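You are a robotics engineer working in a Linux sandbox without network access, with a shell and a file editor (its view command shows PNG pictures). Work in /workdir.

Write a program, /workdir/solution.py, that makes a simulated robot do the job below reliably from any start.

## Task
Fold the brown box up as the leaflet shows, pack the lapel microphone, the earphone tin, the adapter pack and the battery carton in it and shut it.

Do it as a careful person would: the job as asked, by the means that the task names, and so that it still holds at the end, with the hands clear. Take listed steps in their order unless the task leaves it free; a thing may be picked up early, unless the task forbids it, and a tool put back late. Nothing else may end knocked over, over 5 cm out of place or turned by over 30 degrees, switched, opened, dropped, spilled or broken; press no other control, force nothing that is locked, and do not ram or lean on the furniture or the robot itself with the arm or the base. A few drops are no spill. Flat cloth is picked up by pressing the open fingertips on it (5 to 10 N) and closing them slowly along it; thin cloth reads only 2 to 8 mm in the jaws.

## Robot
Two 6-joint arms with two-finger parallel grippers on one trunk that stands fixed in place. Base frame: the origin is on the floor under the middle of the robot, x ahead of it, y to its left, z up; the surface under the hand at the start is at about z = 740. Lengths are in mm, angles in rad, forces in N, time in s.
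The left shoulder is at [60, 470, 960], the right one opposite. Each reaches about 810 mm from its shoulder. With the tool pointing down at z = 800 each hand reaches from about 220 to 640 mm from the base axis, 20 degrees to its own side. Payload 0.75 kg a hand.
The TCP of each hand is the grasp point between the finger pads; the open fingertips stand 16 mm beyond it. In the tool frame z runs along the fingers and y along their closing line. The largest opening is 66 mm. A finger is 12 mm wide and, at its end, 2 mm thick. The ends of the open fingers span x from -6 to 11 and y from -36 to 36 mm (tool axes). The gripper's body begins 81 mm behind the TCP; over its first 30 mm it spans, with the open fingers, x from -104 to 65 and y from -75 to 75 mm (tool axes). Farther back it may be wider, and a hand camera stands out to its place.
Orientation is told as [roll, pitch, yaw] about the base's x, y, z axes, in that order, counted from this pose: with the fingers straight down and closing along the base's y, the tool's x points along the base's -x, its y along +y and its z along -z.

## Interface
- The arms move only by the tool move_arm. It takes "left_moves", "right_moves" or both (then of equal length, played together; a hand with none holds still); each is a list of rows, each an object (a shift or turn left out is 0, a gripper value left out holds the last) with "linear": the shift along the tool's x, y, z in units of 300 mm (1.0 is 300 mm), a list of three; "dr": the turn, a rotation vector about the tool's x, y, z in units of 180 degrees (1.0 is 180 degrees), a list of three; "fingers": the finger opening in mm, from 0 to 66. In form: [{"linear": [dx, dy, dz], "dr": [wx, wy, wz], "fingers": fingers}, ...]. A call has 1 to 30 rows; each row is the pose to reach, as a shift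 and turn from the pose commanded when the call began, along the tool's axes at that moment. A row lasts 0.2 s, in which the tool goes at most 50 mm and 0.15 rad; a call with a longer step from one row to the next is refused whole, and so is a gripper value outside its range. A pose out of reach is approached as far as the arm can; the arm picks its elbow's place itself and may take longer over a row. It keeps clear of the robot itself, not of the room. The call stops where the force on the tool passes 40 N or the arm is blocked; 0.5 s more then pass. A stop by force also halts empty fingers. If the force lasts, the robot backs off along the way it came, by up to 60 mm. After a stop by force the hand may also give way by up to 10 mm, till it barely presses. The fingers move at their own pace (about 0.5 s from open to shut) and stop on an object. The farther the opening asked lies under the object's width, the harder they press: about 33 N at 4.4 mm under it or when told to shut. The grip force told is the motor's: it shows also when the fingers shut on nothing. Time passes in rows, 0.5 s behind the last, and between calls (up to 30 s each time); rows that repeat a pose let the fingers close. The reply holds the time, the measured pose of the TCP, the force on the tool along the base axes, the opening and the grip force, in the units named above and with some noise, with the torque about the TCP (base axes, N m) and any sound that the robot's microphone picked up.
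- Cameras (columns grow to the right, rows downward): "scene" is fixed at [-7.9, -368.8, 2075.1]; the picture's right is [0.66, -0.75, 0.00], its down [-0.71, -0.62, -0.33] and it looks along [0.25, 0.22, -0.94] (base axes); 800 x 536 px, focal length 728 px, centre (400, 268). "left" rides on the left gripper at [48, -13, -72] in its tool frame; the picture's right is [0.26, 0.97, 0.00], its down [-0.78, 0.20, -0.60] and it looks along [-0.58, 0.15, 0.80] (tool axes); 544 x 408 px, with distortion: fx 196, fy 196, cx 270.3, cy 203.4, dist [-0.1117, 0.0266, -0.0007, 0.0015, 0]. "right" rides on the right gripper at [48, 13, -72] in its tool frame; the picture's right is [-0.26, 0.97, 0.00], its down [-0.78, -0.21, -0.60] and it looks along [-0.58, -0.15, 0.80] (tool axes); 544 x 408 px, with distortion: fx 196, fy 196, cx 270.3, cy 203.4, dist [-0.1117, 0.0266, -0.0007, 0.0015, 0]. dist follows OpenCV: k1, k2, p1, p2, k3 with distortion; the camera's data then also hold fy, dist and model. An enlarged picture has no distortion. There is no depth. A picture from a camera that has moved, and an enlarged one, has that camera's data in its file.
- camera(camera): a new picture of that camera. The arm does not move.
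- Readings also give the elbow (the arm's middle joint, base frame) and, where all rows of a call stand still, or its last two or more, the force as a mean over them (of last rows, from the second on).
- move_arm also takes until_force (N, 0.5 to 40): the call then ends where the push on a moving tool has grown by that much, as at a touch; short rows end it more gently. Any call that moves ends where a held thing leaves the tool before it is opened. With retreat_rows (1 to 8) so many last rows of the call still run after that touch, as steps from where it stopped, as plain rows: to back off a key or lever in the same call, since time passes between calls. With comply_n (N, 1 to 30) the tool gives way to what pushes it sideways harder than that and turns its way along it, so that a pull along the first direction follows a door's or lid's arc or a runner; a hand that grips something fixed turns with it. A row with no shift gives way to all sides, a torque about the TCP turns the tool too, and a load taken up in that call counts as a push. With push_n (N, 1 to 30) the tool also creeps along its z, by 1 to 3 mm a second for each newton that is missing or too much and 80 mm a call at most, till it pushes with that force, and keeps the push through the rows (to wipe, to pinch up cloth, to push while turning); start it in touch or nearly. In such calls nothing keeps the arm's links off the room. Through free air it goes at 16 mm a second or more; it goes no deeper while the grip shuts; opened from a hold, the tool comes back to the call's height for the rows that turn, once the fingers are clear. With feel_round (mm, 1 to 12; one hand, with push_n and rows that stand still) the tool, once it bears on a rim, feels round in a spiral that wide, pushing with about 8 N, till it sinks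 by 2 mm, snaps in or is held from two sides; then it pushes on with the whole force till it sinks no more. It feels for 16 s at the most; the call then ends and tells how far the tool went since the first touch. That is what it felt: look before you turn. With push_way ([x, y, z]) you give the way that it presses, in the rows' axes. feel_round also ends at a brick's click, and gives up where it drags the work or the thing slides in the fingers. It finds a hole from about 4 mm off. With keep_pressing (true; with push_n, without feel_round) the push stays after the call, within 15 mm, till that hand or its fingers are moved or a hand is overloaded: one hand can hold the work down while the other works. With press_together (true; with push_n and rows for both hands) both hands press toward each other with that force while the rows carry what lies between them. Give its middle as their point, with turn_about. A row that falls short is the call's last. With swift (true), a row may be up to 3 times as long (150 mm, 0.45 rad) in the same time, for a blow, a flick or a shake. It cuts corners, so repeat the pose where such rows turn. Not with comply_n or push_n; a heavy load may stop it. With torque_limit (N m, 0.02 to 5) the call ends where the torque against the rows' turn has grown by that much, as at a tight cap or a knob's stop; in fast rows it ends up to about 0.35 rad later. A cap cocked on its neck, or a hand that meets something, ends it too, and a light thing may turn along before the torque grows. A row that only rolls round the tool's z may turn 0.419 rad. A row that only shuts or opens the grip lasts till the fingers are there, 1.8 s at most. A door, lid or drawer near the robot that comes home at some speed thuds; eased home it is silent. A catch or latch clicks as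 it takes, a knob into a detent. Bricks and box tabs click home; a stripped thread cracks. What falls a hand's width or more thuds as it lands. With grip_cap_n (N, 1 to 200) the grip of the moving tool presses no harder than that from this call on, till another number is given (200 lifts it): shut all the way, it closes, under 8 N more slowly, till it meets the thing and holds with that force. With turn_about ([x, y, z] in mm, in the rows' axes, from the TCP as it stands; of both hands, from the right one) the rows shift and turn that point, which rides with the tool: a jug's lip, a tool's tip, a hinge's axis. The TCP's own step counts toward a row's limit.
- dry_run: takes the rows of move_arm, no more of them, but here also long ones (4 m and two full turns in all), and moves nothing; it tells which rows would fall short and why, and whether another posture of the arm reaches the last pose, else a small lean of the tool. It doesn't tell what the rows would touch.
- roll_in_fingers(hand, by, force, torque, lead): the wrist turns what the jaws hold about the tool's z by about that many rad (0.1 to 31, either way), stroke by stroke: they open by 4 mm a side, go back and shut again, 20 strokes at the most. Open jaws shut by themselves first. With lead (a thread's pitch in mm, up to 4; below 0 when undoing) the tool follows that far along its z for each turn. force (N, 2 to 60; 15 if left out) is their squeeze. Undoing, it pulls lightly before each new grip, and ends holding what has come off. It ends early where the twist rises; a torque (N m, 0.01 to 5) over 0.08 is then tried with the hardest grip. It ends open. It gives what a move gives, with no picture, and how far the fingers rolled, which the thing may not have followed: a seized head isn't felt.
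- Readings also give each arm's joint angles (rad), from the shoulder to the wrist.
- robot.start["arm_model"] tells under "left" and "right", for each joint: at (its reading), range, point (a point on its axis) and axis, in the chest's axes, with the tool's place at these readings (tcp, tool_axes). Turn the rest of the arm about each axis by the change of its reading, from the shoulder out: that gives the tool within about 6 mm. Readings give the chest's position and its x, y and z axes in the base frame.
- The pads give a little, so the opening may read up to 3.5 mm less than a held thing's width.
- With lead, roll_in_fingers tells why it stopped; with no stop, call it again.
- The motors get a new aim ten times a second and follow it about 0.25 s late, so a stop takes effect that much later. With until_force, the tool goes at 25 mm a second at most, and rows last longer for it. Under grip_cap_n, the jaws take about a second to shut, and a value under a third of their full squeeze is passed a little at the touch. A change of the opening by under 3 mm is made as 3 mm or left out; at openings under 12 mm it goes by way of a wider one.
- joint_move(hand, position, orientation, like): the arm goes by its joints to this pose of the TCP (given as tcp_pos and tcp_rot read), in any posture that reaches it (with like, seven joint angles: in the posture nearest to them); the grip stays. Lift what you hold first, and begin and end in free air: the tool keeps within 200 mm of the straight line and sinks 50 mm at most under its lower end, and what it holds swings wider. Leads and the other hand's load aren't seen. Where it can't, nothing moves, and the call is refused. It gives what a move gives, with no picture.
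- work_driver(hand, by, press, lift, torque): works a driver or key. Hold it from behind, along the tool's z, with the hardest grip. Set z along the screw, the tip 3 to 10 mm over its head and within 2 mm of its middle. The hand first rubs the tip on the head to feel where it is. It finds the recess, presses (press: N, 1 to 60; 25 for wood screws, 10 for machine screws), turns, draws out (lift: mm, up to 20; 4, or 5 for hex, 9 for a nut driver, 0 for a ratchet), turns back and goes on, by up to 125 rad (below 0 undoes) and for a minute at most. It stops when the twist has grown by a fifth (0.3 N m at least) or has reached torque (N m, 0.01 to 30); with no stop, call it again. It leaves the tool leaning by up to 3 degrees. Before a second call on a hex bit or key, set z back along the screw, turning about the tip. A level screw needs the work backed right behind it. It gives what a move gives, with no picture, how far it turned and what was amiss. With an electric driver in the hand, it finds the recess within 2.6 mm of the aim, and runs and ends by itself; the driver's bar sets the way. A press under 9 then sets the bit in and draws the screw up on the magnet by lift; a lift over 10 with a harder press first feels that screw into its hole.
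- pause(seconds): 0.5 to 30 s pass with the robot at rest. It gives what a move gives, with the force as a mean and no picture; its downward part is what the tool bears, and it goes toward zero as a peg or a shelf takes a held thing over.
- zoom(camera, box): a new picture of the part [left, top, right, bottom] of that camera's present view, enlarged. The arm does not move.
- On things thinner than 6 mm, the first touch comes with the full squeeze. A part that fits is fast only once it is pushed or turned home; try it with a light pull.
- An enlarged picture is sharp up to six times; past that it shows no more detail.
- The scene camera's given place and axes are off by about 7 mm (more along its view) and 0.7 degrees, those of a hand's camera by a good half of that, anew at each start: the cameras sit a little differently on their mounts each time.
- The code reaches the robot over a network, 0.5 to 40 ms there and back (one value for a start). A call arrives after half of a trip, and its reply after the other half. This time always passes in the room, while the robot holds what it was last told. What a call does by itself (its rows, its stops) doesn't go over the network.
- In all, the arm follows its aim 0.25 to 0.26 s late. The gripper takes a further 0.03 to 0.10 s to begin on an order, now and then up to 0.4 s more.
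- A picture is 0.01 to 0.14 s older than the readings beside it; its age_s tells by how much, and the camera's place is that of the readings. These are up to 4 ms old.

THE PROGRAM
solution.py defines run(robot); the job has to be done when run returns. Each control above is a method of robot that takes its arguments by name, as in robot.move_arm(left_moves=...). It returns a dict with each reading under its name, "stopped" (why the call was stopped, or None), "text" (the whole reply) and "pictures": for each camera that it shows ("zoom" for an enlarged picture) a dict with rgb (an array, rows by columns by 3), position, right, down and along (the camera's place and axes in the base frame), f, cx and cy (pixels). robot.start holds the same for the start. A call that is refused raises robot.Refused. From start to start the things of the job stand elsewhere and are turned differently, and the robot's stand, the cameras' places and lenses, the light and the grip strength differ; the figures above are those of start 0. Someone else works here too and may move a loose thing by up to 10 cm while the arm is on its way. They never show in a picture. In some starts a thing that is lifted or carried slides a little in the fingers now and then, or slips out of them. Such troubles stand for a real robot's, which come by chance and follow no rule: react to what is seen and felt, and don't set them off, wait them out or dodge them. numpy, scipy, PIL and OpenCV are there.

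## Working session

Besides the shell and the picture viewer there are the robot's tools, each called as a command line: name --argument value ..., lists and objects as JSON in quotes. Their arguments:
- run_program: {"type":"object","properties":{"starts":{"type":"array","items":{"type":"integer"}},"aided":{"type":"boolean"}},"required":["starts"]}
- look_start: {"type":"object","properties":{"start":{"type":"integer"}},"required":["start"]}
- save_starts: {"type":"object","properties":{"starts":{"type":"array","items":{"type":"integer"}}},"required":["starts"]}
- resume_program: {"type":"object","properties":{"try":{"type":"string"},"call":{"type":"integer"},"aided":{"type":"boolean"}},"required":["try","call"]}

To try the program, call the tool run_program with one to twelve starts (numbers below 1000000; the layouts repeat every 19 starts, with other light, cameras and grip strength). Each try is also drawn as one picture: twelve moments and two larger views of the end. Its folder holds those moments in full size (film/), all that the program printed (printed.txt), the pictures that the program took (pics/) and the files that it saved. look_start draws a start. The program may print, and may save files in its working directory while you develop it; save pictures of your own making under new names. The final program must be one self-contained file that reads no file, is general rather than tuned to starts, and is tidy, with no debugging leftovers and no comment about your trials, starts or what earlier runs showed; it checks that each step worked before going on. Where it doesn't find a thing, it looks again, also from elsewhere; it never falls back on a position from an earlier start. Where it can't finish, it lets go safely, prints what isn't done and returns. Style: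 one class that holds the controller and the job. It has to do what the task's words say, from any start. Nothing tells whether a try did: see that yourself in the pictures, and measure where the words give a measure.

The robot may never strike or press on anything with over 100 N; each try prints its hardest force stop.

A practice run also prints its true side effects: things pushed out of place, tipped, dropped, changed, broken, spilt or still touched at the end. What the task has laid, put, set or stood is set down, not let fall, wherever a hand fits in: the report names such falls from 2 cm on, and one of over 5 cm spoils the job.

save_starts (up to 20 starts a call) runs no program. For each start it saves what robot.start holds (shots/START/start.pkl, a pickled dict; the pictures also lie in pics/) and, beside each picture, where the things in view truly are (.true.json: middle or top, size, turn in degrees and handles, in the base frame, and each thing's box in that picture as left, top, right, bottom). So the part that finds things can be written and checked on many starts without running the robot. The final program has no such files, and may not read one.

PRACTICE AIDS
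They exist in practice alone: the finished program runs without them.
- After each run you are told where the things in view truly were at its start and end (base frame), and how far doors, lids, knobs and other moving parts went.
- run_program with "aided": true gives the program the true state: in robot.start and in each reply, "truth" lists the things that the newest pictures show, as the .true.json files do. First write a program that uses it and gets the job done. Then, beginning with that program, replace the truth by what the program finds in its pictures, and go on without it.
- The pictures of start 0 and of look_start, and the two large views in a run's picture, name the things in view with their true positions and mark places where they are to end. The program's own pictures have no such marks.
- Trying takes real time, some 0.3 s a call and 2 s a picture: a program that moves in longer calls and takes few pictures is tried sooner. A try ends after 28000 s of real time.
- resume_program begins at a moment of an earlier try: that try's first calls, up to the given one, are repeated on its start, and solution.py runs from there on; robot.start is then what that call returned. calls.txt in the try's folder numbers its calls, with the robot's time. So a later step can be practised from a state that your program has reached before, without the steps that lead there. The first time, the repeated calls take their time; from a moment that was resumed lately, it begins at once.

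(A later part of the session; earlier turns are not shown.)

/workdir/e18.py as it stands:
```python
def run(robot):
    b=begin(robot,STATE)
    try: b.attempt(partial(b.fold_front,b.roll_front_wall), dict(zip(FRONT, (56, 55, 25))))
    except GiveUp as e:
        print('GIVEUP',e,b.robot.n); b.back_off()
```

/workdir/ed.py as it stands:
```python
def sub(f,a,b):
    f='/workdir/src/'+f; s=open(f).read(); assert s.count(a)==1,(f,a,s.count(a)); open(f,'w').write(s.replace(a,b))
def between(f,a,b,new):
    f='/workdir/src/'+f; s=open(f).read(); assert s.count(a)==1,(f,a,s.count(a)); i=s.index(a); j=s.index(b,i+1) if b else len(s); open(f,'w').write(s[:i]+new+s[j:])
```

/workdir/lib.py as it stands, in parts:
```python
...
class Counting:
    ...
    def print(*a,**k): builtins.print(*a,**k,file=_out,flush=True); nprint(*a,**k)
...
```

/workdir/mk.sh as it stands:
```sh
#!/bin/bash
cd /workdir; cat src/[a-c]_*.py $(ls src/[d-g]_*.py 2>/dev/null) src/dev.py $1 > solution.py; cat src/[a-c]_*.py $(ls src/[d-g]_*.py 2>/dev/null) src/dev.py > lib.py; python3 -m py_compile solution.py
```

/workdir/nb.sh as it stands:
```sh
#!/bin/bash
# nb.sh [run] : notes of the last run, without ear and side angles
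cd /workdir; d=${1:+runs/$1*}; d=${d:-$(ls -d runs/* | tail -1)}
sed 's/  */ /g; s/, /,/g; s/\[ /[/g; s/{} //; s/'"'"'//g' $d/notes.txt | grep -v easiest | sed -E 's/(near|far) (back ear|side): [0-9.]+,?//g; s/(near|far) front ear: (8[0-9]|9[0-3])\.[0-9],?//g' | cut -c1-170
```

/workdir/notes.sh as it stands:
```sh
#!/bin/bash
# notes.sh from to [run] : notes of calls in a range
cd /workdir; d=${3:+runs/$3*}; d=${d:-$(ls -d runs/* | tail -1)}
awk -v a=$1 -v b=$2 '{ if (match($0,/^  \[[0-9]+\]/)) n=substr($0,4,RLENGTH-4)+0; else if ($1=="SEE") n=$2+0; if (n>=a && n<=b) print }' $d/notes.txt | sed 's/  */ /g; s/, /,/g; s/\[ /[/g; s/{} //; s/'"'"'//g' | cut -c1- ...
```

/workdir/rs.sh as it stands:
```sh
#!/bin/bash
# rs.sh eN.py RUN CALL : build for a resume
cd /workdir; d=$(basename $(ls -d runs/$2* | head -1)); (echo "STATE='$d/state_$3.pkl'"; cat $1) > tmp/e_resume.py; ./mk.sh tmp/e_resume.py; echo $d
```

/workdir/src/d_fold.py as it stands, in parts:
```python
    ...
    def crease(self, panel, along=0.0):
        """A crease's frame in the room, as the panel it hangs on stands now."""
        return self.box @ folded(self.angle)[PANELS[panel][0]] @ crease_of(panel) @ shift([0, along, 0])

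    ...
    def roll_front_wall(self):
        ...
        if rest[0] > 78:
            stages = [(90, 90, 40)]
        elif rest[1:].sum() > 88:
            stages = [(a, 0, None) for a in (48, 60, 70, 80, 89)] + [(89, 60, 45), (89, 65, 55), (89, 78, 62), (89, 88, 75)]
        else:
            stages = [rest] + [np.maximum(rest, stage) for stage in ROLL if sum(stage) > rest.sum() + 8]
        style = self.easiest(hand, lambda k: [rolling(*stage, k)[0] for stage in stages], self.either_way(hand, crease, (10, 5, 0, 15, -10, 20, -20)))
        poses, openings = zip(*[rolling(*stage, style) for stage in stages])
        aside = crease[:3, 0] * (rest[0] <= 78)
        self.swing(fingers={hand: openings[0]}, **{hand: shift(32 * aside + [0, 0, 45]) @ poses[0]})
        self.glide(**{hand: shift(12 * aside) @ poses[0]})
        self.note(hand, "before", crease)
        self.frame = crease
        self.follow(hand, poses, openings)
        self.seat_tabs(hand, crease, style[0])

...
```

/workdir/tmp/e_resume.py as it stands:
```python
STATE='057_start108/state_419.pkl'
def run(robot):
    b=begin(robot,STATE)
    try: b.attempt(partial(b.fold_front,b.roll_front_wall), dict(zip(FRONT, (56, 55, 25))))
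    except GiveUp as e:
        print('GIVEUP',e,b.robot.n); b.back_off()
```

```bash
cd /workdir && ./nb.sh | head -14;  ./nb.sh | tail -4; ./rs.sh e18.py 057_start108 419
```

```text
STEP fold_front_roll_front_wall 437
 [445] r before [-20,-2,67] [31,-3,26] e [-2 -1 3] w66 g0 {front wall: 52.2,inner wall: 60.9,} box [1 -1] 0.2
 [446] r f0 [1. 1. -2.] [-31,-1,64] [20,-1,23] e [0 0 1] w66 g0 box [1 -1] 0.2
 [447] r f1 [2. 2. -3.] [-34,0,67] [17,0,26] e [2 1 -1] w66 g0 {front wall: 59.3} box [1 -1] 0.2
 [448] r f2 [2. 2. -3.] [-38,0,69] [13,-1,28] e [3 1 -1] w66 g1 {front wall: 66.4} box [1 -1] 0.3
 [449] r f3 [2. 4. -3.] [-45,0,71] [6,-1,30] e [1 1 -1] w66 g0 {front wall: 80.3} box [1 -1] 0.3
 [450] r f4 [2. 4. -3.] [-50,0,72] [2,-1,31] e [1 1 -1] w66 g1 {front wall: 88.4} box [1 -1] 0.3
 [451] r f5 [1. 4. -2.] [-40,3,49] [1,2,30] e [0 -1 2] w45 g2 {front wall: 90.6} box [2 0] 0.4
 [452] r f6 [3. 5. -4.] [-36,5,40] [1,4,28] e [0 2 1] w39 g1 {} box [2 0] 0.4
 slip 453
 [454] r f7 [2. 5. -4.] [-27,6,29] [2,5,26] e [0 4 2] w29 g3 {front wall: 89.1,wall top: 65.3,inner wall: 74.6} box [3 1] 0.5
 slip 455
 [456] r f8 [1. 4. -4.] [-16,5,24] [1,4,24] e [-1 4 3] w18 g2 {front wall: 90.3,wall top: 78.3,inner wall: 84.5} box [4 2] 0.8
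 [458] r f0 [1. 1. 0.] [-26,2,11] [2,1,11] e [0 1 5] w28 g1 {front wall: 87.8,wall top: 74.3,inner wall: 82.1} box [4 2] 0.8
 [469] r down 6 [-8,0,5] [2,0,6] e [0 -1 2] w9 g20 {wall top: 79.7,inner wall: 100.8} box [3 1] 0.6 heard: click,click
 [470] r held [-8,0,5] [2,0,6] e [0 -1 2] w9 g20 box [3 1] 0.6
 [471] r open [-23,1,11] [5,1,11] e [-1 -1 1] w28 g0 {inner wall: 99.6} box [3 1] 0.6
SEE 477 fold_front_roll_front_wall [429. 91.] 3.1 {front wall: 87.6,wall top: 75.4,inner wall: 100.5,} | TRUE {near front ear: 90}
057_start108
```

resume_program --try "057_start108" --call 419 --aided true

```text
start 108: the program ran to its end; ended at 785 s after 18 calls; force stops 1, the hardest at 41 N; side effects: none; picture: runs/061_start108/film.png
truly, at the start (base frame, mm): brown box middle [376.0, 34.0, 741.0], turned -8.0 degrees; lapel microphone middle [495.0, -279.0, 754.0], turned -89.0 degrees; brown box inside top [376.0, 36.0, 743.0], turned -8.0 degrees; earphone tin middle [414.0, -276.0, 754.0], turned -92.0 degrees; adapter pack middle [339.0, -273.0, 754.0], turned -95.0 degrees; battery carton middle [272.0, -271.0, 753.0], turned -88.0 degrees; goods tray middle [387.0, -275.0, 745.0], turned -92.0 degrees; brown box left side middle [256.0, 51.0, 741.0], turned to 0.0 degrees (shut 90.0, open 0.0); brown box left front ear middle [239.0, -65.0, 741.0], turned to -0.0 degrees (shut 90.0, open 0.0); brown box front wall middle [359.0, -81.0, 741.0], turned to -0.0 degrees (shut 90.0, open 0.0); brown box wall top middle [355.0, -109.0, 741.0], turned to -0.0 degrees (shut 90.0, open 0.0); brown box inner wall middle [351.0, -136.0, 741.0], turned to 0.0 degrees (shut 90.0, open 0.0); brown box left back ear middle [272.0, 166.0, 741.0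], turned to 0.0 degrees (shut 90.0, open 0.0); brown box back wall middle [392.0, 149.0, 741.0], turned to -0.0 degrees (shut 90.0, open 0.0); brown box right side middle [495.0, 17.0, 741.0], turned to 0.0 degrees (shut 90.0, open 0.0); brown box right front ear middle [479.0, -99.0, 741.0], turned to -0.0 degrees (shut 90.0, open 0.0)
truly, at the end (base frame, mm): brown box middle [421.0, 88.0, 741.0], turned 3.0 degrees; lapel microphone middle [495.0, -279.0, 754.0], turned -89.0 degrees; brown box inside top [421.0, 90.0, 743.0], turned 3.0 degrees; earphone tin middle [414.0, -276.0, 754.0], turned -92.0 degrees; adapter pack middle [339.0, -273.0, 754.0], turned -95.0 degrees; battery carton middle [272.0, -271.0, 753.0], turned -88.0 degrees; brown box lid flap middle [404.0, 422.0, 742.0], turned to 0.0 degrees (shut 90.0, open 0.0); brown box left lid wing middle [298.0, 313.0, 742.0], turned to 0.1 degrees (shut 90.0, open 0.0); brown box lid middle [410.0, 315.0, 742.0], turned to -0.0 degrees (shut 90.0, open 0.0); goods tray middle [387.0, -275.0, 745.0], turned -92.0 degrees; brown box right lid wing middle [520.0, 324.0, 742.0], turned to 0.0 degrees (shut 90.0, open 0.0); brown box left back ear middle [348.0, 175.0, 765.0], turned to 86.7 degrees (shut 90.0, open 0.0); brown box back wall middle [415.0, 205.0, 742.0], turned to 0.0 degrees (shut 90.0, open 0.0)
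truly, parts that move: brown box left side turns from 90 (shut) to 0 (open) degrees: 0 at the start, 0 to 91.1 on the way, 91 at the end; brown box left front ear turns from 90 (shut) to 0 (open) degrees: -0 at the start, -0 to 92.3 on the way, 88.2 at the end; brown box front wall turns from 90 (shut) to 0 (open) degrees: -0 at the start, -0 to 90.7 on the way, 52.3 at the end; brown box wall top turns from 90 (shut) to 0 (open) degrees: -0 at the start, -0 to 98.2 on the way, 56.4 at the end; brown box inner wall turns from 90 (shut) to 0 (open) degrees: 0 at the start, 0 to 109.8 on the way, 63 at the end; brown box left back ear turns from 90 (shut) to 0 (open) degrees: 0 at the start, 0 to 86.8 on the way, 86.7 at the end; brown box back wall turns from 90 (shut) to 0 (open) degrees: -0 at the start, -0 to 0.2 on the way, 0 at the end; brown box right side turns from 90 (shut) to 0 (open) degrees: 0 at the start, 0 to 91.6 on the way, 91.3 at the end
```

```bash
cd /workdir && ./nb.sh
```

```text
STEP fold_front_roll_front_wall 419
 [427] r before [-41,2,56] [-3,2,50] e [-6 -2 25] w38 g5 {front wall: 90.7,wall top: 68.6,inner wall: 109.2,} box [1 0] 0.2
STOP 428 stopped in row 1 (right hand): the force on the tool passed its limit at 41 N (the readings are from after the stop); the commanded pose is now the measured one 
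 upset: stopped in row 1 (right hand): the force on the tool passed its limit at 41 N (the readings are from after the stop); the commanded pose is now the measured one
SEE 437 fold_front_roll_front_wall [421. 84.] 2.4 {front wall: 52.3,wall top: 55.0,inner wall: 61.8,} | 
```

```bash
cd /workdir && python3 - <<'Q'
from ed import *
sub('d_fold.py','aside = crease[:3, 0] * (rest[0] <= 78)','aside = crease[:3, 0] * (0.65 if rest[0] > 78 else 1)')
Q
./rs.sh e18.py 057_start108 419
```

```text
057_start108
```

resume_program --try "057_start108" --call 419 --aided true

```text
start 108: the program ran to its end; ended at 805 s after 31 calls; force stops 0; side effects: none; picture: runs/062_start108/film.png
truly, at the start (base frame, mm): brown box middle [376.0, 34.0, 741.0], turned -8.0 degrees; lapel microphone middle [495.0, -279.0, 754.0], turned -89.0 degrees; brown box inside top [376.0, 36.0, 743.0], turned -8.0 degrees; earphone tin middle [414.0, -276.0, 754.0], turned -92.0 degrees; adapter pack middle [339.0, -273.0, 754.0], turned -95.0 degrees; battery carton middle [272.0, -271.0, 753.0], turned -88.0 degrees; goods tray middle [387.0, -275.0, 745.0], turned -92.0 degrees; brown box left side middle [256.0, 51.0, 741.0], turned to 0.0 degrees (shut 90.0, open 0.0); brown box left front ear middle [239.0, -65.0, 741.0], turned to -0.0 degrees (shut 90.0, open 0.0); brown box front wall middle [359.0, -81.0, 741.0], turned to -0.0 degrees (shut 90.0, open 0.0); brown box wall top middle [355.0, -109.0, 741.0], turned to -0.0 degrees (shut 90.0, open 0.0); brown box inner wall middle [351.0, -136.0, 741.0], turned to 0.0 degrees (shut 90.0, open 0.0); brown box left back ear middle [272.0, 166.0, 741.0], turned to 0.0 degrees (shut 90.0, open 0.0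); brown box back wall middle [392.0, 149.0, 741.0], turned to -0.0 degrees (shut 90.0, open 0.0); brown box right side middle [495.0, 17.0, 741.0], turned to 0.0 degrees (shut 90.0, open 0.0); brown box right front ear middle [479.0, -99.0, 741.0], turned to -0.0 degrees (shut 90.0, open 0.0)
truly, at the end (base frame, mm): brown box middle [423.0, 89.0, 741.0], turned 3.0 degrees; lapel microphone middle [495.0, -279.0, 754.0], turned -89.0 degrees; brown box inside top [423.0, 91.0, 743.0], turned 3.0 degrees; earphone tin middle [414.0, -276.0, 754.0], turned -92.0 degrees; adapter pack middle [339.0, -273.0, 754.0], turned -95.0 degrees; battery carton middle [272.0, -271.0, 753.0], turned -88.0 degrees; brown box lid flap middle [406.0, 422.0, 742.0], turned to 0.0 degrees (shut 90.0, open 0.0); brown box left lid wing middle [300.0, 314.0, 742.0], turned to 0.1 degrees (shut 90.0, open 0.0); brown box lid middle [411.0, 316.0, 741.0], turned to -0.0 degrees (shut 90.0, open 0.0); goods tray middle [387.0, -275.0, 745.0], turned -92.0 degrees; brown box right lid wing middle [522.0, 325.0, 742.0], turned to 0.0 degrees (shut 90.0, open 0.0); brown box left back ear middle [350.0, 175.0, 765.0], turned to 86.6 degrees (shut 90.0, open 0.0); brown box back wall middle [417.0, 205.0, 741.0], turned to 0.0 degrees (shut 90.0, open 0.0)
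truly, parts that move: brown box left side turns from 90 (shut) to 0 (open) degrees: 0 at the start, 0 to 91.1 on the way, 91.1 at the end; brown box left front ear turns from 90 (shut) to 0 (open) degrees: -0 at the start, -0 to -0 on the way, -0 at the end; brown box front wall turns from 90 (shut) to 0 (open) degrees: -0 at the start, -0 to 90.5 on the way, 89.5 at the end; brown box wall top turns from 90 (shut) to 0 (open) degrees: -0 at the start, -0 to 79.5 on the way, 79.4 at the end; brown box inner wall turns from 90 (shut) to 0 (open) degrees: 0 at the start, 0 to 108.4 on the way, 99.6 at the end; brown box left back ear turns from 90 (shut) to 0 (open) degrees: 0 at the start, 0 to 86.7 on the way, 86.6 at the end; brown box back wall turns from 90 (shut) to 0 (open) degrees: -0 at the start, -0 to 0.3 on the way, 0 at the end; brown box right side turns from 90 (shut) to 0 (open) degrees: 0 at the start, 0 to 91.4 on the way, 91.4 at the end
```

```bash
cd /workdir && ./nb.sh; for s in 104 105 109 110 111 112 113; do echo == $s; awk '/STEP prise_side_far|STEP prise_rim_far/{p=1} /^SEE/{if(p)print; p=0} p' runs/057_start$s*/notes.txt | grep -v easiest | sed 's/  */ /g; s/, /,/g; s/\[ /[/g; s/{} //; s/'"'"'//g' | grep -E "STEP|rolled|shut|open|slip"| cut -c1-130; done | head -90
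```

```text
STEP fold_front_roll_front_wall 419
 [427] r before [-28,4,33] [7,4,28] e [-2 0 3] w35 g0 {front wall: 89.8,wall top: 69.7,inner wall: 108.2,} box [1 -1] 0.2
 [428] r f0 [0. 0. -2.] [-33,5,30] [1,5,26] e [1 1 1] w35 g1 box [1 -1] 0.2
 [430] r f0 [-0. 1. -1.] [-26,9,11] [1,9,11] e [1 5 5] w27 g4 {wall top: 75.0,inner wall: 81.6} box [1 -1] 0.2
 [431] r insist [-0. 2. -5.] [-26,8,6] [1,8,5] e [1 4 0] w27 g2 {front wall: 88.1,wall top: 76.0,inner wall: 83.8} box [1 -1] 0.2
 [432] r insist [-2. 1. -4.] [-26,8,5] [1,8,5] e [1 4 -1] w27 g2 box [1 -1] 0.2
 [433] r insist [-4. 0. -2.] [-25,7,5] [1,6,4] e [2 3 -1] w27 g2 box [1 -1] 0.2
 slip 434
 [435] r f0 [-5. -1. -1.] [-17,0,4] [1,0,4] e [2 -3 -2] w18 g11 {inner wall: 94.0} box [1 -1] 0.1
 [436] r f1 [-2. 2. -2.] [-16,1,4] [1,0,4] e [0 -3 -2] w17 g7 {front wall: 89.0,wall top: 74.3,inner wall: 96.5} box [1 -1] 0.1
 slip 437
 [438] r f2 [-1. 3. -2.] [-8,1,4] [1,1,3] e [0 -3 -2] w9 g8 {wall top: 76.5,inner wall: 103.8} box [2 -1] 0.0
 [439] r shut [-8,1,4] [1,1,4] e [1 -3 -2] w9 g9 box [2 -1] -0.0
 [440] r down 0 [-8,1,3] [1,1,3] e [0 -3 0] w9 g8 box [2 -1] -0.0
 [441] r down 6 [-8,0,3] [1,0,4] e [1 -3 -1] w9 g20 {front wall: 90.5,wall top: 79.0,inner wall: 101.4} box [2 -1] 0.0
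SOUND 442 heard: click,click [heard]
 [442] r down 12 [-8,1,3] [5,0,5] e [2 -1 0] w13 g20 box [3 0] 0.4 heard: click,click
 [443] r held [-8,0,3] [5,0,5] e [2 0 0] w13 g20 box [4 1] 0.4
 [444] r open [-23,1,11] [5,0,11] e [-1 0 1] w28 g0 {front wall: 89.5,inner wall: 99.6} box [4 1] 0.3
SEE 450 fold_front_roll_front_wall [423. 85.] 2.4 {front wall: 87.0,wall top: 80.6,inner wall: 98.3,} | TRUE {near front ear: 90}
== 104
STEP prise_side_far_14 74
 [91] l shut [-4.8,6.1,21.4] [-13,-7,3] [50,-7,0] e [0 0 0] w64 g12 box [2 2] 0.2
 [92] l rolled [15.6,-6.7,14.9] [-7,-6,4] [41,-6,29] e [1 5 1] w54 g10 {far side: 35.7} box [-1 2] 2.0
 [94] l open [-3,-9,5] [33,-11,23] e [-4 4 -2] w40 g0 {far side: 13.4} box [-3 1] 3.2
STEP prise_side_far_16 101
 [118] l shut [1.7,2.7,20.4] [2,1,2] [48,1,0] e [3 0 1] w45 g16 {far side: 15.1} box [-2 0] -0.6
 [119] l rolled [17.5,-7.7,15.9] [2,1,3] [42,1,23] e [0 4 -2] w44 g15 {far side: 44.0} box [-6 -1] 1.9
 [121] l open [1,-1,3] [46,-3,26] e [0 2 0] w51 g0 {far side: 21.7} box [-7 -1] 2.7
STEP prise_rim_far_wing_14 505
 [521] l shut [8.6,-1.8,27.1] [-15,0,1] [42,0,-1] e [-2 -1 0] w57 g12 box [1 0] -0.4
 [522] l rolled [15.9,-5.4,18.5] [-8,1,3] [35,1,24] e [1 3 0] w48 g10 {far wing: 35.5} box [1 0] 1.1
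 [524] l open [0,-1,4] [29,-2,18] e [-3 3 -2] w32 g0 {far wing: 14.3} box [0 0] 2.3
STEP prise_rim_far_wing_16 531
 [546] l shut [7.4,-1.6,24.7] [-13,1,2] [41,1,-1] e [-4 1 0] w54 g14 box [1 0] -0.0
 [547] l rolled [15.5,-6.8,15.0] [3,2,3] [36,1,18] e [-1 7 -3] w36 g15 {far wing: 44.9} box [1 0] 3.1
 [549] l open [0,-1,3] [39,-3,22] e [-3 5 0] w43 g0 {far wing: 22.7} box [1 0] 3.6
== 105
STEP prise_side_far_14 95
 [110] l shut [16.3,-6.2,21.1] [-9,-4,2] [50,-4,0] e [0 1 0] w59 g13 box [0 0] 0.1
 [111] l rolled [15.7,-6.0,16.6] [2,-2,3] [43,-3,24] e [1 9 -2] w46 g13 {far side: 29.3} box [-5 -1] 3.4
 [113] l open [0,-4,4] [46,-7,28] e [0 7 0] w53 g0 {far side: 11.4} box [-6 -1] 3.9
STEP prise_rim_far_wing_14 493
 [510] l shut [10.5,-2.4,25.3] [-15,2,1] [42,2,-1] e [-2 0 0] w57 g13 box [1 -1] -0.4
 [511] l rolled [16.0,-7.2,17.8] [-8,3,2] [34,2,22] e [1 4 -1] w47 g10 {far wing: 34.0} box [2 -1] 1.2
 [513] l open [-4,1,4] [25,0,18] e [-3 3 -2] w32 g0 {far wing: 12.7} box [2 -1] 1.7
STEP prise_rim_far_wing_16 520
 [533] l shut [4.8,-1.2,25.1] [-13,0,1] [41,0,-1] e [-3 -1 0] w54 g13 box [1 -1] -0.0
 [534] l rolled [13.4,-5.2,18.0] [1,1,2] [35,0,18] e [-2 6 -3] w37 g14 {far wing: 39.9} box [1 0] 3.0
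 [536] l open [0,-2,4] [40,-4,23] e [-1 3 1] w44 g0 {far wing: 19.3} box [1 0] 3.3
== 109
STEP prise_side_far_14 78
 [95] l shut [1.8,-0.2,22.4] [-12,-8,1] [48,-8,-1] e [-2 -1 -2] w60 g12 box [1 1] 0.1
 [96] l rolled [15.7,-5.6,14.4] [-10,-6,4] [36,-8,28] e [-2 3 -2] w52 g10 {far side: 35.3} box [-1 2] 1.6
 [98] l open [-3,-6,4] [44,-9,29] e [-1 7 -1] w53 g0 {far side: 12.9} box [-6 1] 4.1
STEP prise_rim_far_wing_14 467
 [483] l shut [-0.3,3.4,23.4] [-16,0,0] [40,0,-3] e [-4 0 -2] w56 g14 box [0 0] -0.4
 [484] l rolled [12.3,-4.5,15.6] [-11,0,1] [32,-1,22] e [-1 1 -1] w48 g9 {far wing: 36.7} box [1 0] 0.8
 [486] l open [-2,-6,3] [38,-8,23] e [-3 -1 0] w45 g0 {far wing: 15.0} box [1 1] 3.0
== 110
STEP prise_side_far_14 98
 [115] l shut [0.0,3.3,21.1] [-9,-7,2] [48,-8,-1] e [0 -1 -1] w57 g13 box [1 1] 0.1
 [116] l rolled [15.1,-7.1,16.5] [0,-7,3] [42,-8,23] e [0 6 -3] w46 g12 {far side: 29.6} box [-4 1] 3.5
 [118] l open [-2,-7,3] [45,-11,28] e [0 5 0] w53 g0 {far side: 12.3} box [-5 1] 3.9
STEP prise_rim_far_wing_14 452
 [469] l shut [0.4,2.9,26.5] [-14,2,0] [40,2,-2] e [-4 1 -1] w54 g13 box [0 0] -0.1
 [470] l rolled [2.4,-0.2,20.8] [-8,1,1] [15,1,12] e [-9 2 -6] w26 g0 {far wing: 12.4} box [0 -1] 1.2
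 [472] l open [-4,-1,4] [25,-2,18] e [-3 0 -2] w32 g0 box [1 -1] 1.3
STEP prise_rim_far_wing_16 479
 [495] l shut [2.4,1.6,28.7] [-14,0,0] [39,0,-2] e [-5 -1 -1] w53 g14 box [0 -1] -0.1
 [496] l rolled [13.8,-5.5,17.2] [0,0,2] [34,-1,18] e [-2 3 -3] w37 g14 {far wing: 41.8} box [0 0] 2.5
 [498] l open [-1,0,2] [39,-2,21] e [-1 4 -1] w44 g0 {far wing: 19.4} box [0 -1] 2.8
== 111
STEP prise_side_far_14 81
 [98] l shut [5.7,-0.4,21.0] [-8,-8,3] [49,-8,1] e [3 -1 1] w57 g12 box [2 2] -0.0
 [99] l rolled [8.0,-1.5,16.4] [-2,-7,4] [31,-8,20] e [-4 5 -4] w37 g0 {far side: 11.3} box [-3 2] 2.6
 [101] l open [-2,-9,6] [34,-11,24] e [-2 3 -1] w40 g0 box [-3 2] 3.0
STEP prise_side_far_16 108
 [125] l shut [13.3,-2.9,19.6] [1,-7,3] [47,-7,2] e [5 1 2] w46 g14 {far side: 12.7} box [2 2] 0.3
 [126] l rolled [14.6,-6.3,16.2] [0,-7,4] [40,-7,25] e [1 6 -1] w45 g16 {far side: 41.6} box [-3 2] 2.8
 [128] l open [-1,-7,4] [45,-10,28] e [2 5 0] w52 g0 {far side: 20.2} box [-4 1] 3.4
STEP prise_rim_far_wing_14 486
 [500] l shut [-0.9,2.7,23.8] [-13,2,2] [41,2,0] e [0 0 1] w54 g12 box [1 -1] -0.8
 [501] l rolled [16.2,-8.0,18.6] [-14,2,3] [32,2,25] e [1 2 1] w51 g11 {far wing: 37.4} box [1 0] 0.3
 [503] l open [-14,1,3] [38,0,28] e [1 2 3] w58 g0 {far wing: 17.4} box [1 0] 0.8
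== 112
STEP prise_side_far_14 81
 [98] l shut [14.9,-6.3,22.8] [-11,-7,0] [49,-6,-2] e [0 1 -2] w60 g13 box [2 2] -0.0
 [99] l rolled [18.4,-8.3,16.6] [-8,-6,2] [40,-7,26] e [0 4 -2] w54 g10 {far side: 35.1} box [-1 2] 1.6
 [101] l open [-2,-9,5] [34,-11,24] e [-3 3 -1] w40 g0 {far side: 12.2} box [-3 2] 2.7
STEP prise_side_far_16 108
 [124] l shut [1.8,3.0,18.5] [2,-7,1] [48,-7,-1] e [3 0 -1] w46 g16 {far side: 13.5} box [-1 1] 0.2
 [125] l rolled [16.9,-8.1,14.8] [0,-7,2] [41,-7,22] e [0 5 -4] w45 g14 {far side: 42.3} box [-5 1] 2.7
 [127] l open [-5,-11,3] [41,-14,27] e [-4 1 -1] w52 g0 {far side: 20.6} box [-6 1] 3.2
STEP prise_rim_far_wing_14 470
 [487] l shut [-7.6,6.8,23.8] [-13,-1,0] [41,-1,-3] e [-2 -2 -2] w54 g12 box [0 -1] -0.5
 [488] l rolled [16.7,-7.6,15.5] [-11,-1,1] [33,-2,22] e [-1 0 -1] w48 g9 {far wing: 37.0} box [0 0] 0.9
 [490] l open [-1,-6,4] [40,-9,24] e [-2 -1 1] w45 g0 {far wing: 13.8} box [0 1] 3.1
== 113
STEP prise_side_far_14 77
 [94] l shut [15.5,-6.2,16.4] [3,-7,1] [48,-7,0] e [5 0 -1] w45 g14 {far side: 1.7} box [0 1] 0.5
 [95] l rolled [15.3,-8.1,16.2] [1,-7,3] [41,-8,22] e [-2 7 -3] w45 g14 {far side: 29.1} box [-6 1] 3.7
 [97] l open [-3,-11,3] [42,-15,26] e [-4 2 -1] w52 g0 {far side: 11.9} box [-7 1] 4.2
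STEP prise_rim_far_wing_14 471
 [488] l shut [2.7,0.7,22.9] [-16,1,0] [40,1,-3] e [-4 0 -2] w56 g13 box [1 0] -0.2
 [489] l rolled [1.1,1.3,19.1] [-9,1,1] [15,0,11] e [-11 4 -7] w27 g0 {far wing: 10.6} box [1 1] 1.6
 [491] l open [-6,-1,4] [24,-2,18] e [-5 2 -1] w33 g0 box [1 1] 1.6
STEP prise_rim_far_wing_16 498
 [515] l shut [1.0,2.3,16.0] [1,-1,0] [39,-1,-1] e [2 -1 -1] w38 g14 {far wing: 12.8} box [1 0] 0.2
 [516] l rolled [12.7,-6.6,15.0] [0,-1,1] [34,-1,17] e [-3 5 -4] w38 g14 {far wing: 39.6} box [1 1] 3.0
```

```bash
cd /workdir && ./notes.sh 300 335 057_start105 | cut -c1-200; echo; ./notes.sh 770 830 057_start105 | cut -c1-250; grep STOP runs/057_start105/out.txt
```

```text
 [300] l back [62,110,19] [111,110,19] e [0 1 0] w49 g0 {far back ear: 84.5} box [2 2] 0.3
SEE 306 turn_ear_in_far_back [445. 92.] 2.7 {near side: 87.5,near front ear: 87.5,near back ear: 86.1,far side: 92.0,far front ear: 87.1,far back ear: 82.7} | 
STEP prise_front_14 306
 easiest left (35,np.int64(-82)) 12.9
 easiest right (-1,0,30) 2.5
 [319] r shut [-7.3,-7.2,22.2] [-6,-2,0] [53,-3,-2] e [-1 -1 -1] w59 g13 box [1 -1] 0.2
STOP 320 stopped in row 11 (right hand): the force on the tool passed its limit at 40 N (the readings are from after the stop); the commanded pose is now the measured one (left,[32,37,105,67,28,-111],
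 upset: stopped in row 11 (right hand): the force on the tool passed its limit at 40 N (the readings are from after the stop); the commanded pose is now the measured one
SEE 329 prise_front_14 [446. 92.] 2.9 {near side: 88.3,near front ear: 87.5,near back ear: 85.9,far side: 91.6,far front ear: 87.1,far back ear: 82.5} | 
STEP prise_front_16 329
 easiest left (35,np.int64(-82)) 12.8
 easiest right (-1,0,30) 2.5

 [770] r down [-50,49,13] [-18,48,10] e [2 1 3] w32 g24 box [1 -1] 0.1
SEE 774 fetch_battery_carton [434. -53.] 2.9 {front wall: 89.5,wall top: 80.0,inner wall: 99.0,back wall: 37.5,flap: 63.0,near side: 90.0,near front ear: 89.5,near back ear: 87.1,near wing: 88.9,far side: 90.0,far front 
 find 775 battery carton scene 0.43 [-35. 47.] 0
 find 776 lapel microphone scene 0.08 [38. -225.] -1
STEP fetch_lapel_microphone 776
 easiest right (0,0,1) 5.0
 find 778 lapel microphone hand 0.09 [37. -225.] -2
 easiest right (0,0,1) 5.0
STOP 785 stopped in row 1 (right hand): the force on the tool passed its limit at 44 N (the readings are from after the stop); the commanded pose is now the measured one (left,[-12,-22,120,0,81,-15],[-0.3,0.0,-0.3],[-110
 upset: stopped in row 1 (right hand): the force on the tool passed its limit at 44 N (the readings are from after the stop); the commanded pose is now the measured one
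SEE 794 fetch_lapel_microphone [434. -53.] 2.9 {front wall: 89.5,wall top: 80.0,inner wall: 99.0,back wall: 37.5,flap: 63.0,near side: 90.0,near front ear: 89.5,near back ear: 87.1,near wing: 88.9,far side: 90.0,far fron
 find 795 lapel microphone scene 0.08 [-6. -212.] 2
STEP fetch_lapel_microphone 795
 easiest right (0,0,1) 5.0
 find 798 lapel microphone hand 0.08 [-7. -212.] 2
 easiest right (0,0,1) 5.0
 [801] r at lapel microphone [-42,-212,10] [24,-210,10] e [0 0 -1] w66 g0 box [1 -1] 0.2
 [808] r down [11,-25,11] [56,-25,11] e [0 0 1] w45 g24 box [1 -1] 0.1
SEE 812 fetch_lapel_microphone [434. -53.] 2.9 {front wall: 89.5,wall top: 80.0,inner wall: 99.0,back wall: 37.5,flap: 63.0,near side: 90.0,near front ear: 89.5,near back ear: 87.1,near wing: 88.9,far side: 90.0,far fron
 find 813 lapel microphone scene 0.04 [34. -25.] -1
 find 814 adapter pack scene 0.09 [-117. -211.] 172
STEP fetch_adapter_pack 814
 easiest right (0,0,1) 16.3
 find 816 adapter pack hand 0.06 [-117. -210.] 172
 easiest right (0,0,1) 16.3
 [818] r at adapter pack [-145,-205,10] [-92,-213,10] e [0 -1 0] w54 g0 box [1 -1] 0.1
 [823] r down [-54,-27,9] [-19,-28,9] e [0 0 0] w35 g24 box [1 -1] 0.1
SEE 827 fetch_adapter_pack [434. -53.] 2.9 {front wall: 89.5,wall top: 80.0,inner wall: 99.0,back wall: 37.5,flap: 63.0,near side: 90.0,near front ear: 89.5,near back ear: 87.1,near wing: 88.9,far side: 90.0,far front ea
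 find 828 adapter pack scene 0.12 [-36. -28.] -1
 find 829 earphone tin scene 0.15 [32. 51.] 98
 find 830 battery carton scene 0.42 [-34. 47.] -1
 find 831 lapel microphone scene 0.04 [34. -25.] 0
 find 832 adapter pack scene 0.11 [-36. -28.] -1
STEP shut 832
 easiest right -1 19.7
STOP 320 stopped in row 11 (right hand): the force on the tool passed its limit at 40 N (the readings are from after the stop); the commanded pose is now the measured one ('left', [32, 37, 105, 67, 28, -111], [2.1, -1.8, 0.8], [-9.0, 40.0, 7.0]) ('right', [55, 57, 56, -26, 70, 53], [2.6, 3.2, -1.6], [1.0, -164.0, 12.0])
STOP 785 stopped in row 1 (right hand): the force on the tool passed its limit at 44 N (the readings are from after the stop); the commanded pose is now the measured one ('left', [-12, -22, 120, 0, 81, -15], [-0.3, 0.0, -0.3], [-110.0, 580.0, 260.0]) ('right', [26, 37, 91, -2, 51, -72], [-3.0, -0.6, 3.9], [45.0, -222.0, 25.0])
```

```bash
cd /workdir && ./notes.sh 805 860 057_start104 | cut -c1-200; echo; ./notes.sh 745 800 057_start109 | cut -c1-200; cat src/b_goods.py
```

```text
 [822] r at lapel microphone [81,-200,23] [147,-194,26] e [6 3 14] w66 g0 box [0 -1] -0.0
 upset: the jaws have missed the lapel microphone
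SEE 832 fetch_lapel_microphone [423. -57.] 1.6 {front wall: 89.5,wall top: 80.0,inner wall: 99.0,back wall: 37.5,flap: 62.0,near side: 90.0,near front ear: 89.5,near back ear: 89.9,near wing: 87.7,far
 find 833 lapel microphone scene None (TRUE,[95.0,-207.0,14.0],0)
 find 835 lapel microphone hand 0.02 [97. -207.] 5
 find 837 lapel microphone hand 0.11 [96. -206.] 6
 find 840 lapel microphone hand 0.07 [94. -208.] 5
 study lapel microphone 0.33 0.27 [[1.0,-0.09,0.0,95.98],[0.09,1.0,0.0,-207.24],[0.0,0.0,1.0,14.0]]
STEP fetch_lapel_microphone 842
 easiest right (0,0,1) 7.8
 find 844 lapel microphone hand 0.04 [96. -204.] 5
 easiest right (0,0,1) 7.8
 [851] r at lapel microphone [66,-204,12] [132,-198,12] e [2 2 1] w66 g0 box [0 -1] -0.0
 [858] r down [12,-23,18] [57,-23,18] e [0 1 9] w45 g27 box [0 -1] -0.0

 [762] r at earphone tin [36,-215,21] [101,-212,24] e [9 5 12] w65 g0 box [0 0] 0.0
 upset: the jaws have missed the earphone tin
SEE 772 fetch_earphone_tin [427. -53.] -2.3 {front wall: 89.5,wall top: 80.0,inner wall: 99.0,back wall: 38.1,flap: 60.5,near side: 90.0,near front ear: 89.5,near back ear: 87.0,near wing: 91.0,far si
 find 773 earphone tin scene 0.74 [76. -235.] 21
STEP fetch_earphone_tin 773
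 easiest right (16,0,1) 2.6
 find 775 earphone tin hand 0.08 [79. -234.] 163
 easiest right (16,0,1) 2.6
 [779] r at earphone tin [46,-234,10] [111,-232,9] e [0 -1 -1] w66 g0 box [0 0] 0.0
 [786] r down [9,50,9] [56,50,8] e [-1 -1 0] w47 g22 box [0 0] 0.0
SEE 790 fetch_earphone_tin [427. -53.] -2.3 {front wall: 89.5,wall top: 80.0,inner wall: 99.0,back wall: 38.1,flap: 60.0,near side: 90.0,near front ear: 89.5,near back ear: 87.0,near wing: 91.0,far si
 find 791 earphone tin scene 0.09 [33. 49.] 33
 find 792 battery carton scene 0.13 [-81. -242.] 13
STEP fetch_battery_carton 792
 easiest right (0,0,1) 3.2
 find 795 battery carton hand 0.04 [-81. -242.] 13
 easiest right (0,0,1) 3.2


# ---------------------------------------------------------------- the goods in a picture
# A thing's frame: origin in its middle, x across it, y along it, z up.

# Size, radius of the corners, heights between which the colour is at its widest, colour, place in the box.
Thing = namedtuple("Thing", "size corner flank colour spot")
GOODS = {"earphone tin": Thing((49, 49, 20), 24.5, (7, 10), "white", (34, 50)),
         "battery carton": Thing((32, 56, 18), 0.5, (-9, 9), "green", (-36, 46)),
         "lapel microphone": Thing((46, 82, 21), 8.0, (-4.5, 4.5), "blue", (34, -26)),
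         "adapter pack": Thing((36, 74, 20), 0.5, (-10, 10), "yellow", (-36, -29))}
FOOT = TABLE + 3.5                     # between the heights of the goods' tray and the box's floor


def body(thing, whole=False):
    """Points that span a thing, or what has its colour."""
    half, ways = np.array(thing.size) / 2, np.radians(np.arange(7.5, 360, 15))
    ways = np.c_[np.cos(ways), np.sin(ways)]
    rim = np.sign(ways) * (half[:2] - thing.corner) + thing.corner * ways
    return np.array([(x, y, z) for x, y in rim for z in ((-half[2], half[2]) if whole else thing.flank)])


def jaws_frame(thing, G):
    """A frame in the middle of a thing with x along the way to shut the jaws and y level; and the thing's width that way."""
    across = 0 if abs(G[2, 0]) < 0.7 else 2
    x = G[:3, across]
    if thing.size[0] == thing.size[1]:
        across = 0 if abs(G[2, 2]) > 0.5 else 2
        x = np.eye(3)[0] if lies_flat(G) else G[:3, 2] if across else unit(np.cross([0, 0, 1], G[:3, 2]))
    x = x if x[0] > 0 else -x
    y = unit(np.cross([0, 0, 1], x))
    return pose(np.column_stack([x, y, np.cross(x, y)]), G[:3, 3]), thing.size[across]


def lies_flat(G):
    return abs(G[2, 2]) > 0.98


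def tint(rgb, colour):
    """How strongly each pixel has a colour, and levels at which to part that from the rest."""
    rgb = cv2.GaussianBlur(rgb, (0, 0), 0.7).astype(np.float32)
    grey = rgb[(abs(warmth(rgb) - 0.03) < 0.08) & (rgb.mean(2) > 70)]
    r, g, b = (rgb * np.median(grey) / np.median(grey, axis=0)).transpose(2, 0, 1)
    if colour == "white":
        return np.minimum(r, b), np.linspace(0.8 * np.median(grey), 235, 8)
    more, less, levels = {"blue": (b, r, (0.1, 0.16, 0.24)), "green": (g, np.maximum(r, b), (0.05, 0.09, 0.14)),
                          "yellow": (np.minimum(r, g), b, (0.2, 0.3, 0.42))}[colour]
    return (more - less) / (more + less + 40), levels


def patches(picture, camera, thing):
    """Each patch of a thing's colour and about its size: a first guess at the thing's pose, and
    planes through the camera that enclose the patch."""
    image, levels = tint(picture["rgb"], thing.colour)
    ways = np.radians(np.arange(0, 360, 10))
    ways = np.c_[np.cos(ways), np.sin(ways)]
    for level in levels:
        mask = (image > level).astype(np.uint8)
        for contour in cv2.findContours(mask, cv2.RETR_LIST, cv2.CHAIN_APPROX_SIMPLE)[0]:
            if cv2.contourArea(contour, oriented=True) > -60:
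                continue
            rays = rays_of(picture, camera, cv2.convexHull(contour)[:, 0] + 0.5)
            centre, sides, turn = cv2.minAreaRect(np.float32(at_height(camera, rays, FOOT + 0.7 * thing.size[2])))
            if 0.5 * thing.size[1] < max(sides) < 1.8 * thing.size[1] and min(sides) > 0.4 * thing.size[0]:
                along = unit(rays.mean(0))
                across = np.array([unit(np.cross(along, camera[:3, 1])), unit(np.cross(along, np.cross(along, camera[:3, 1])))])
                reach = (rays @ across.T / (rays @ along)[:, None] @ ways.T).max(0) + 0.3 / picture["f"]
                normals = (ways @ across - np.outer(reach, along)) / np.hypot(1, reach)[:, None]
                yield (pose(rz(np.radians(turn + 90 * (sides[0] > sides[1]))), [*centre, FOOT + thing.size[2] / 2]),
                       np.c_[normals, -normals @ camera[:3, 3]])


def fit_thing(thing, planes, start, free):
    """Moves a thing, by some of the six parts of a nudge, till it touches the planes from inside.
    Gives how badly it then fits (0 is perfect) and its pose."""
    points, parts = body(thing), np.eye(6)[list(free)] * [1, 1, 1, 6, 6, 6]

    def gaps(x):
        return np.r_[(carry(nudged(start, x @ parts), points) @ planes[:, :3].T).max(0) + planes[:, 3], 0.02 * x]

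    fit = least_squares(gaps, np.zeros(len(parts)), loss="cauchy", max_nfev=30)
    return np.log1p((fit.fun[:len(planes)] / 1.5) ** 2).mean(), nudged(start, fit.x @ parts)


def find_thing(picture, camera, thing, near):
    """The patch that is most like a thing lying flat, not far from a place: how badly it fits, the
    thing's pose and the patch's planes. None if there is no such patch."""
    found = [(*fit_thing(thing, planes, start, (0, 1, 5)), planes) for start, planes in patches(picture, camera, thing)
             if np.linalg.norm(start[:2, 3] - near[:2]) < 330]
    return min(found, key=lambda f: f[0] + np.linalg.norm(f[1][:2, 3] - near[:2]) / 400, default=None)
```

```bash
cd /workdir && for d in runs/057_start*; do echo == $d; awk '/STEP prise_front/{p=1} /^SEE/{p=0} p' $d/notes.txt | sed 's/  */ /g; s/, /,/g; s/\[ /[/g; s/{} //; s/'"'"'//g' | grep -E "easiest right|rolled|shut|open|STOP"| cut -c1-130; done; grep -h "rolled" runs/057_start*/notes.txt | python3 -c "
import sys,re,numpy as np
v=[np.linalg.norm(eval(re.search(r'rolled (\[.*?\])',l).group(1))) for l in sys.stdin]; print(np.sort(v).round()[-15:])"
```

```text
== runs/057_start104
 easiest right (-1,0,30) 0.9
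 [359] r shut [-2.7,-3.1,20.2] [-5,2,0] [54,2,-2] e [-1 1 -1] w59 g15 box [0 0] -0.4
 [360] r rolled [-9.4,-11.8,24.3] [1,4,3] [46,2,26] e [6 -3 -2] w51 g14 {near front ear: 89.4,wall top: 14.1,inner wall: 17.3} box
 [363] r open [-5,6,5] [47,5,31] e [3 2 1] w58 g0 {near front ear: 94.5,wall top: 1.4,inner wall: 6.2} box [1 0] 0.1
== runs/057_start105
 easiest right (-1,0,30) 2.5
 [319] r shut [-7.3,-7.2,22.2] [-6,-2,0] [53,-3,-2] e [-1 -1 -1] w59 g13 box [1 -1] 0.2
STOP 320 stopped in row 11 (right hand): the force on the tool passed its limit at 40 N (the readings are from after the stop); th
 easiest right (-1,0,30) 2.5
 [346] r shut [-4.6,-6.2,22.6] [5,1,0] [53,1,-2] e [4 2 -1] w48 g18 box [1 -1] 0.1
 [347] r rolled [-11.4,-18.2,25.2] [5,2,4] [46,1,23] e [8 -1 -3] w45 g13 {wall top: 3.4,inner wall: 24.4} box [1 0] 0.3
 [350] r open [0,5,5] [46,4,27] e [5 2 -1] w51 g0 {near front ear: 87.2,wall top: -0.2,inner wall: 9.2} box [1 0] 0.4
== runs/057_start108
 easiest right (-1,0,20) 1.7
 [291] r shut [-2.9,-2.2,17.4] [0,1,-1] [54,1,-2] e [1 1 -2] w54 g12 box [0 0] -0.0
 [292] r rolled [-11.1,-15.6,24.5] [2,2,2] [46,2,25] e [6 -3 -2] w49 g16 {wall top: 11.7,inner wall: 19.8} box [0 0] -0.0
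 [295] r open [1,8,3] [50,8,29] e [7 4 0] w55 g0 {wall top: 0.8,inner wall: 9.0} box [0 0] 0.2
== runs/057_start109
 easiest right (-1,0,30) 4.5
 [323] r shut [0.0,-1.5,19.9] [-2,2,0] [53,1,-2] e [-1 2 -1] w55 g15 box [0 0] 0.2
 [324] r rolled [-9.3,-13.8,25.9] [0,2,3] [45,1,25] e [5 -3 -2] w51 g16 {near front ear: 89.1,wall top: 12.6,inner wall: 17.8} box
 [327] r open [-5,6,5] [47,6,31] e [3 2 1] w57 g0 {near front ear: 92.6,wall top: 1.4,inner wall: 8.4} box [1 1] 0.3
== runs/057_start110
 easiest right (-1,0,30) 2.7
 [310] r shut [-6.8,-7.7,24.1] [-4,-1,1] [53,-1,-2] e [-1 -1 0] w56 g14 box [0 0] -0.1
 [311] r rolled [-11.3,-13.1,29.3] [-2,0,6] [43,-1,28] e [3 -5 0] w51 g13 {near front ear: 90.0,wall top: 14.3,inner wall: 16.7} b
 [314] r open [-4,4,6] [45,3,32] e [2 -1 2] w56 g0 {near front ear: 92.5,wall top: 1.6,inner wall: 8.7} box [0 1] 0.2
== runs/057_start111
 easiest right (-1,0,30) 1.5
 [341] r shut [-6.5,-6.9,20.5] [-4,-1,1] [53,-1,-1] e [0 -1 0] w57 g14 box [0 -1] 0.0
 [342] r rolled [-13.4,-18.6,28.1] [-2,0,5] [44,-1,28] e [4 -5 0] w51 g13 {inner wall: 17.6,near front ear: 90.9,wall top: 14.5} b
 [345] r open [-6,4,6] [45,4,32] e [2 0 3] w57 g0 {inner wall: 6.6,near front ear: 94.6,wall top: 1.4} box [1 -1] 0.1
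== runs/057_start112
 easiest right (-1,0,30) 2.5
 [331] r shut [4.7,4.0,22.5] [-3,0,1] [53,0,-1] e [-1 -1 0] w56 g16 {wall top: 1.0} box [-1 0] -0.1
 [332] r rolled [-12.1,-16.2,26.3] [0,2,3] [46,1,25] e [5 -4 -3] w51 g15 {near front ear: 90.1,wall top: 12.7,inner wall: 17.3} bo
 [335] r open [-6,7,5] [46,6,30] e [1 3 1] w58 g0 {near front ear: 94.9,wall top: 1.2,inner wall: 8.0} box [0 1] 0.3
== runs/057_start113
 easiest right (-1,0,30) 3.5
 [288] r shut [2.1,3.2,23.7] [-1,1,1] [54,0,-1] e [0 1 0] w54 g13 box [0 0] 0.1
 [289] r rolled [-11.4,-15.8,28.5] [0,1,3] [46,0,25] e [5 -3 -2] w51 g13 {near front ear: 89.2,wall top: 14.1,inner wall: 16.2} bo
 [292] r open [0,1,3] [50,0,29] e [6 0 -1] w56 g0 {near front ear: 91.2,wall top: 0.9,inner wall: 6.0} box [2 2] 1.0
[26. 28. 28. 28. 29. 29. 29. 31. 31. 31. 33. 33. 34. 35. 36.]
```

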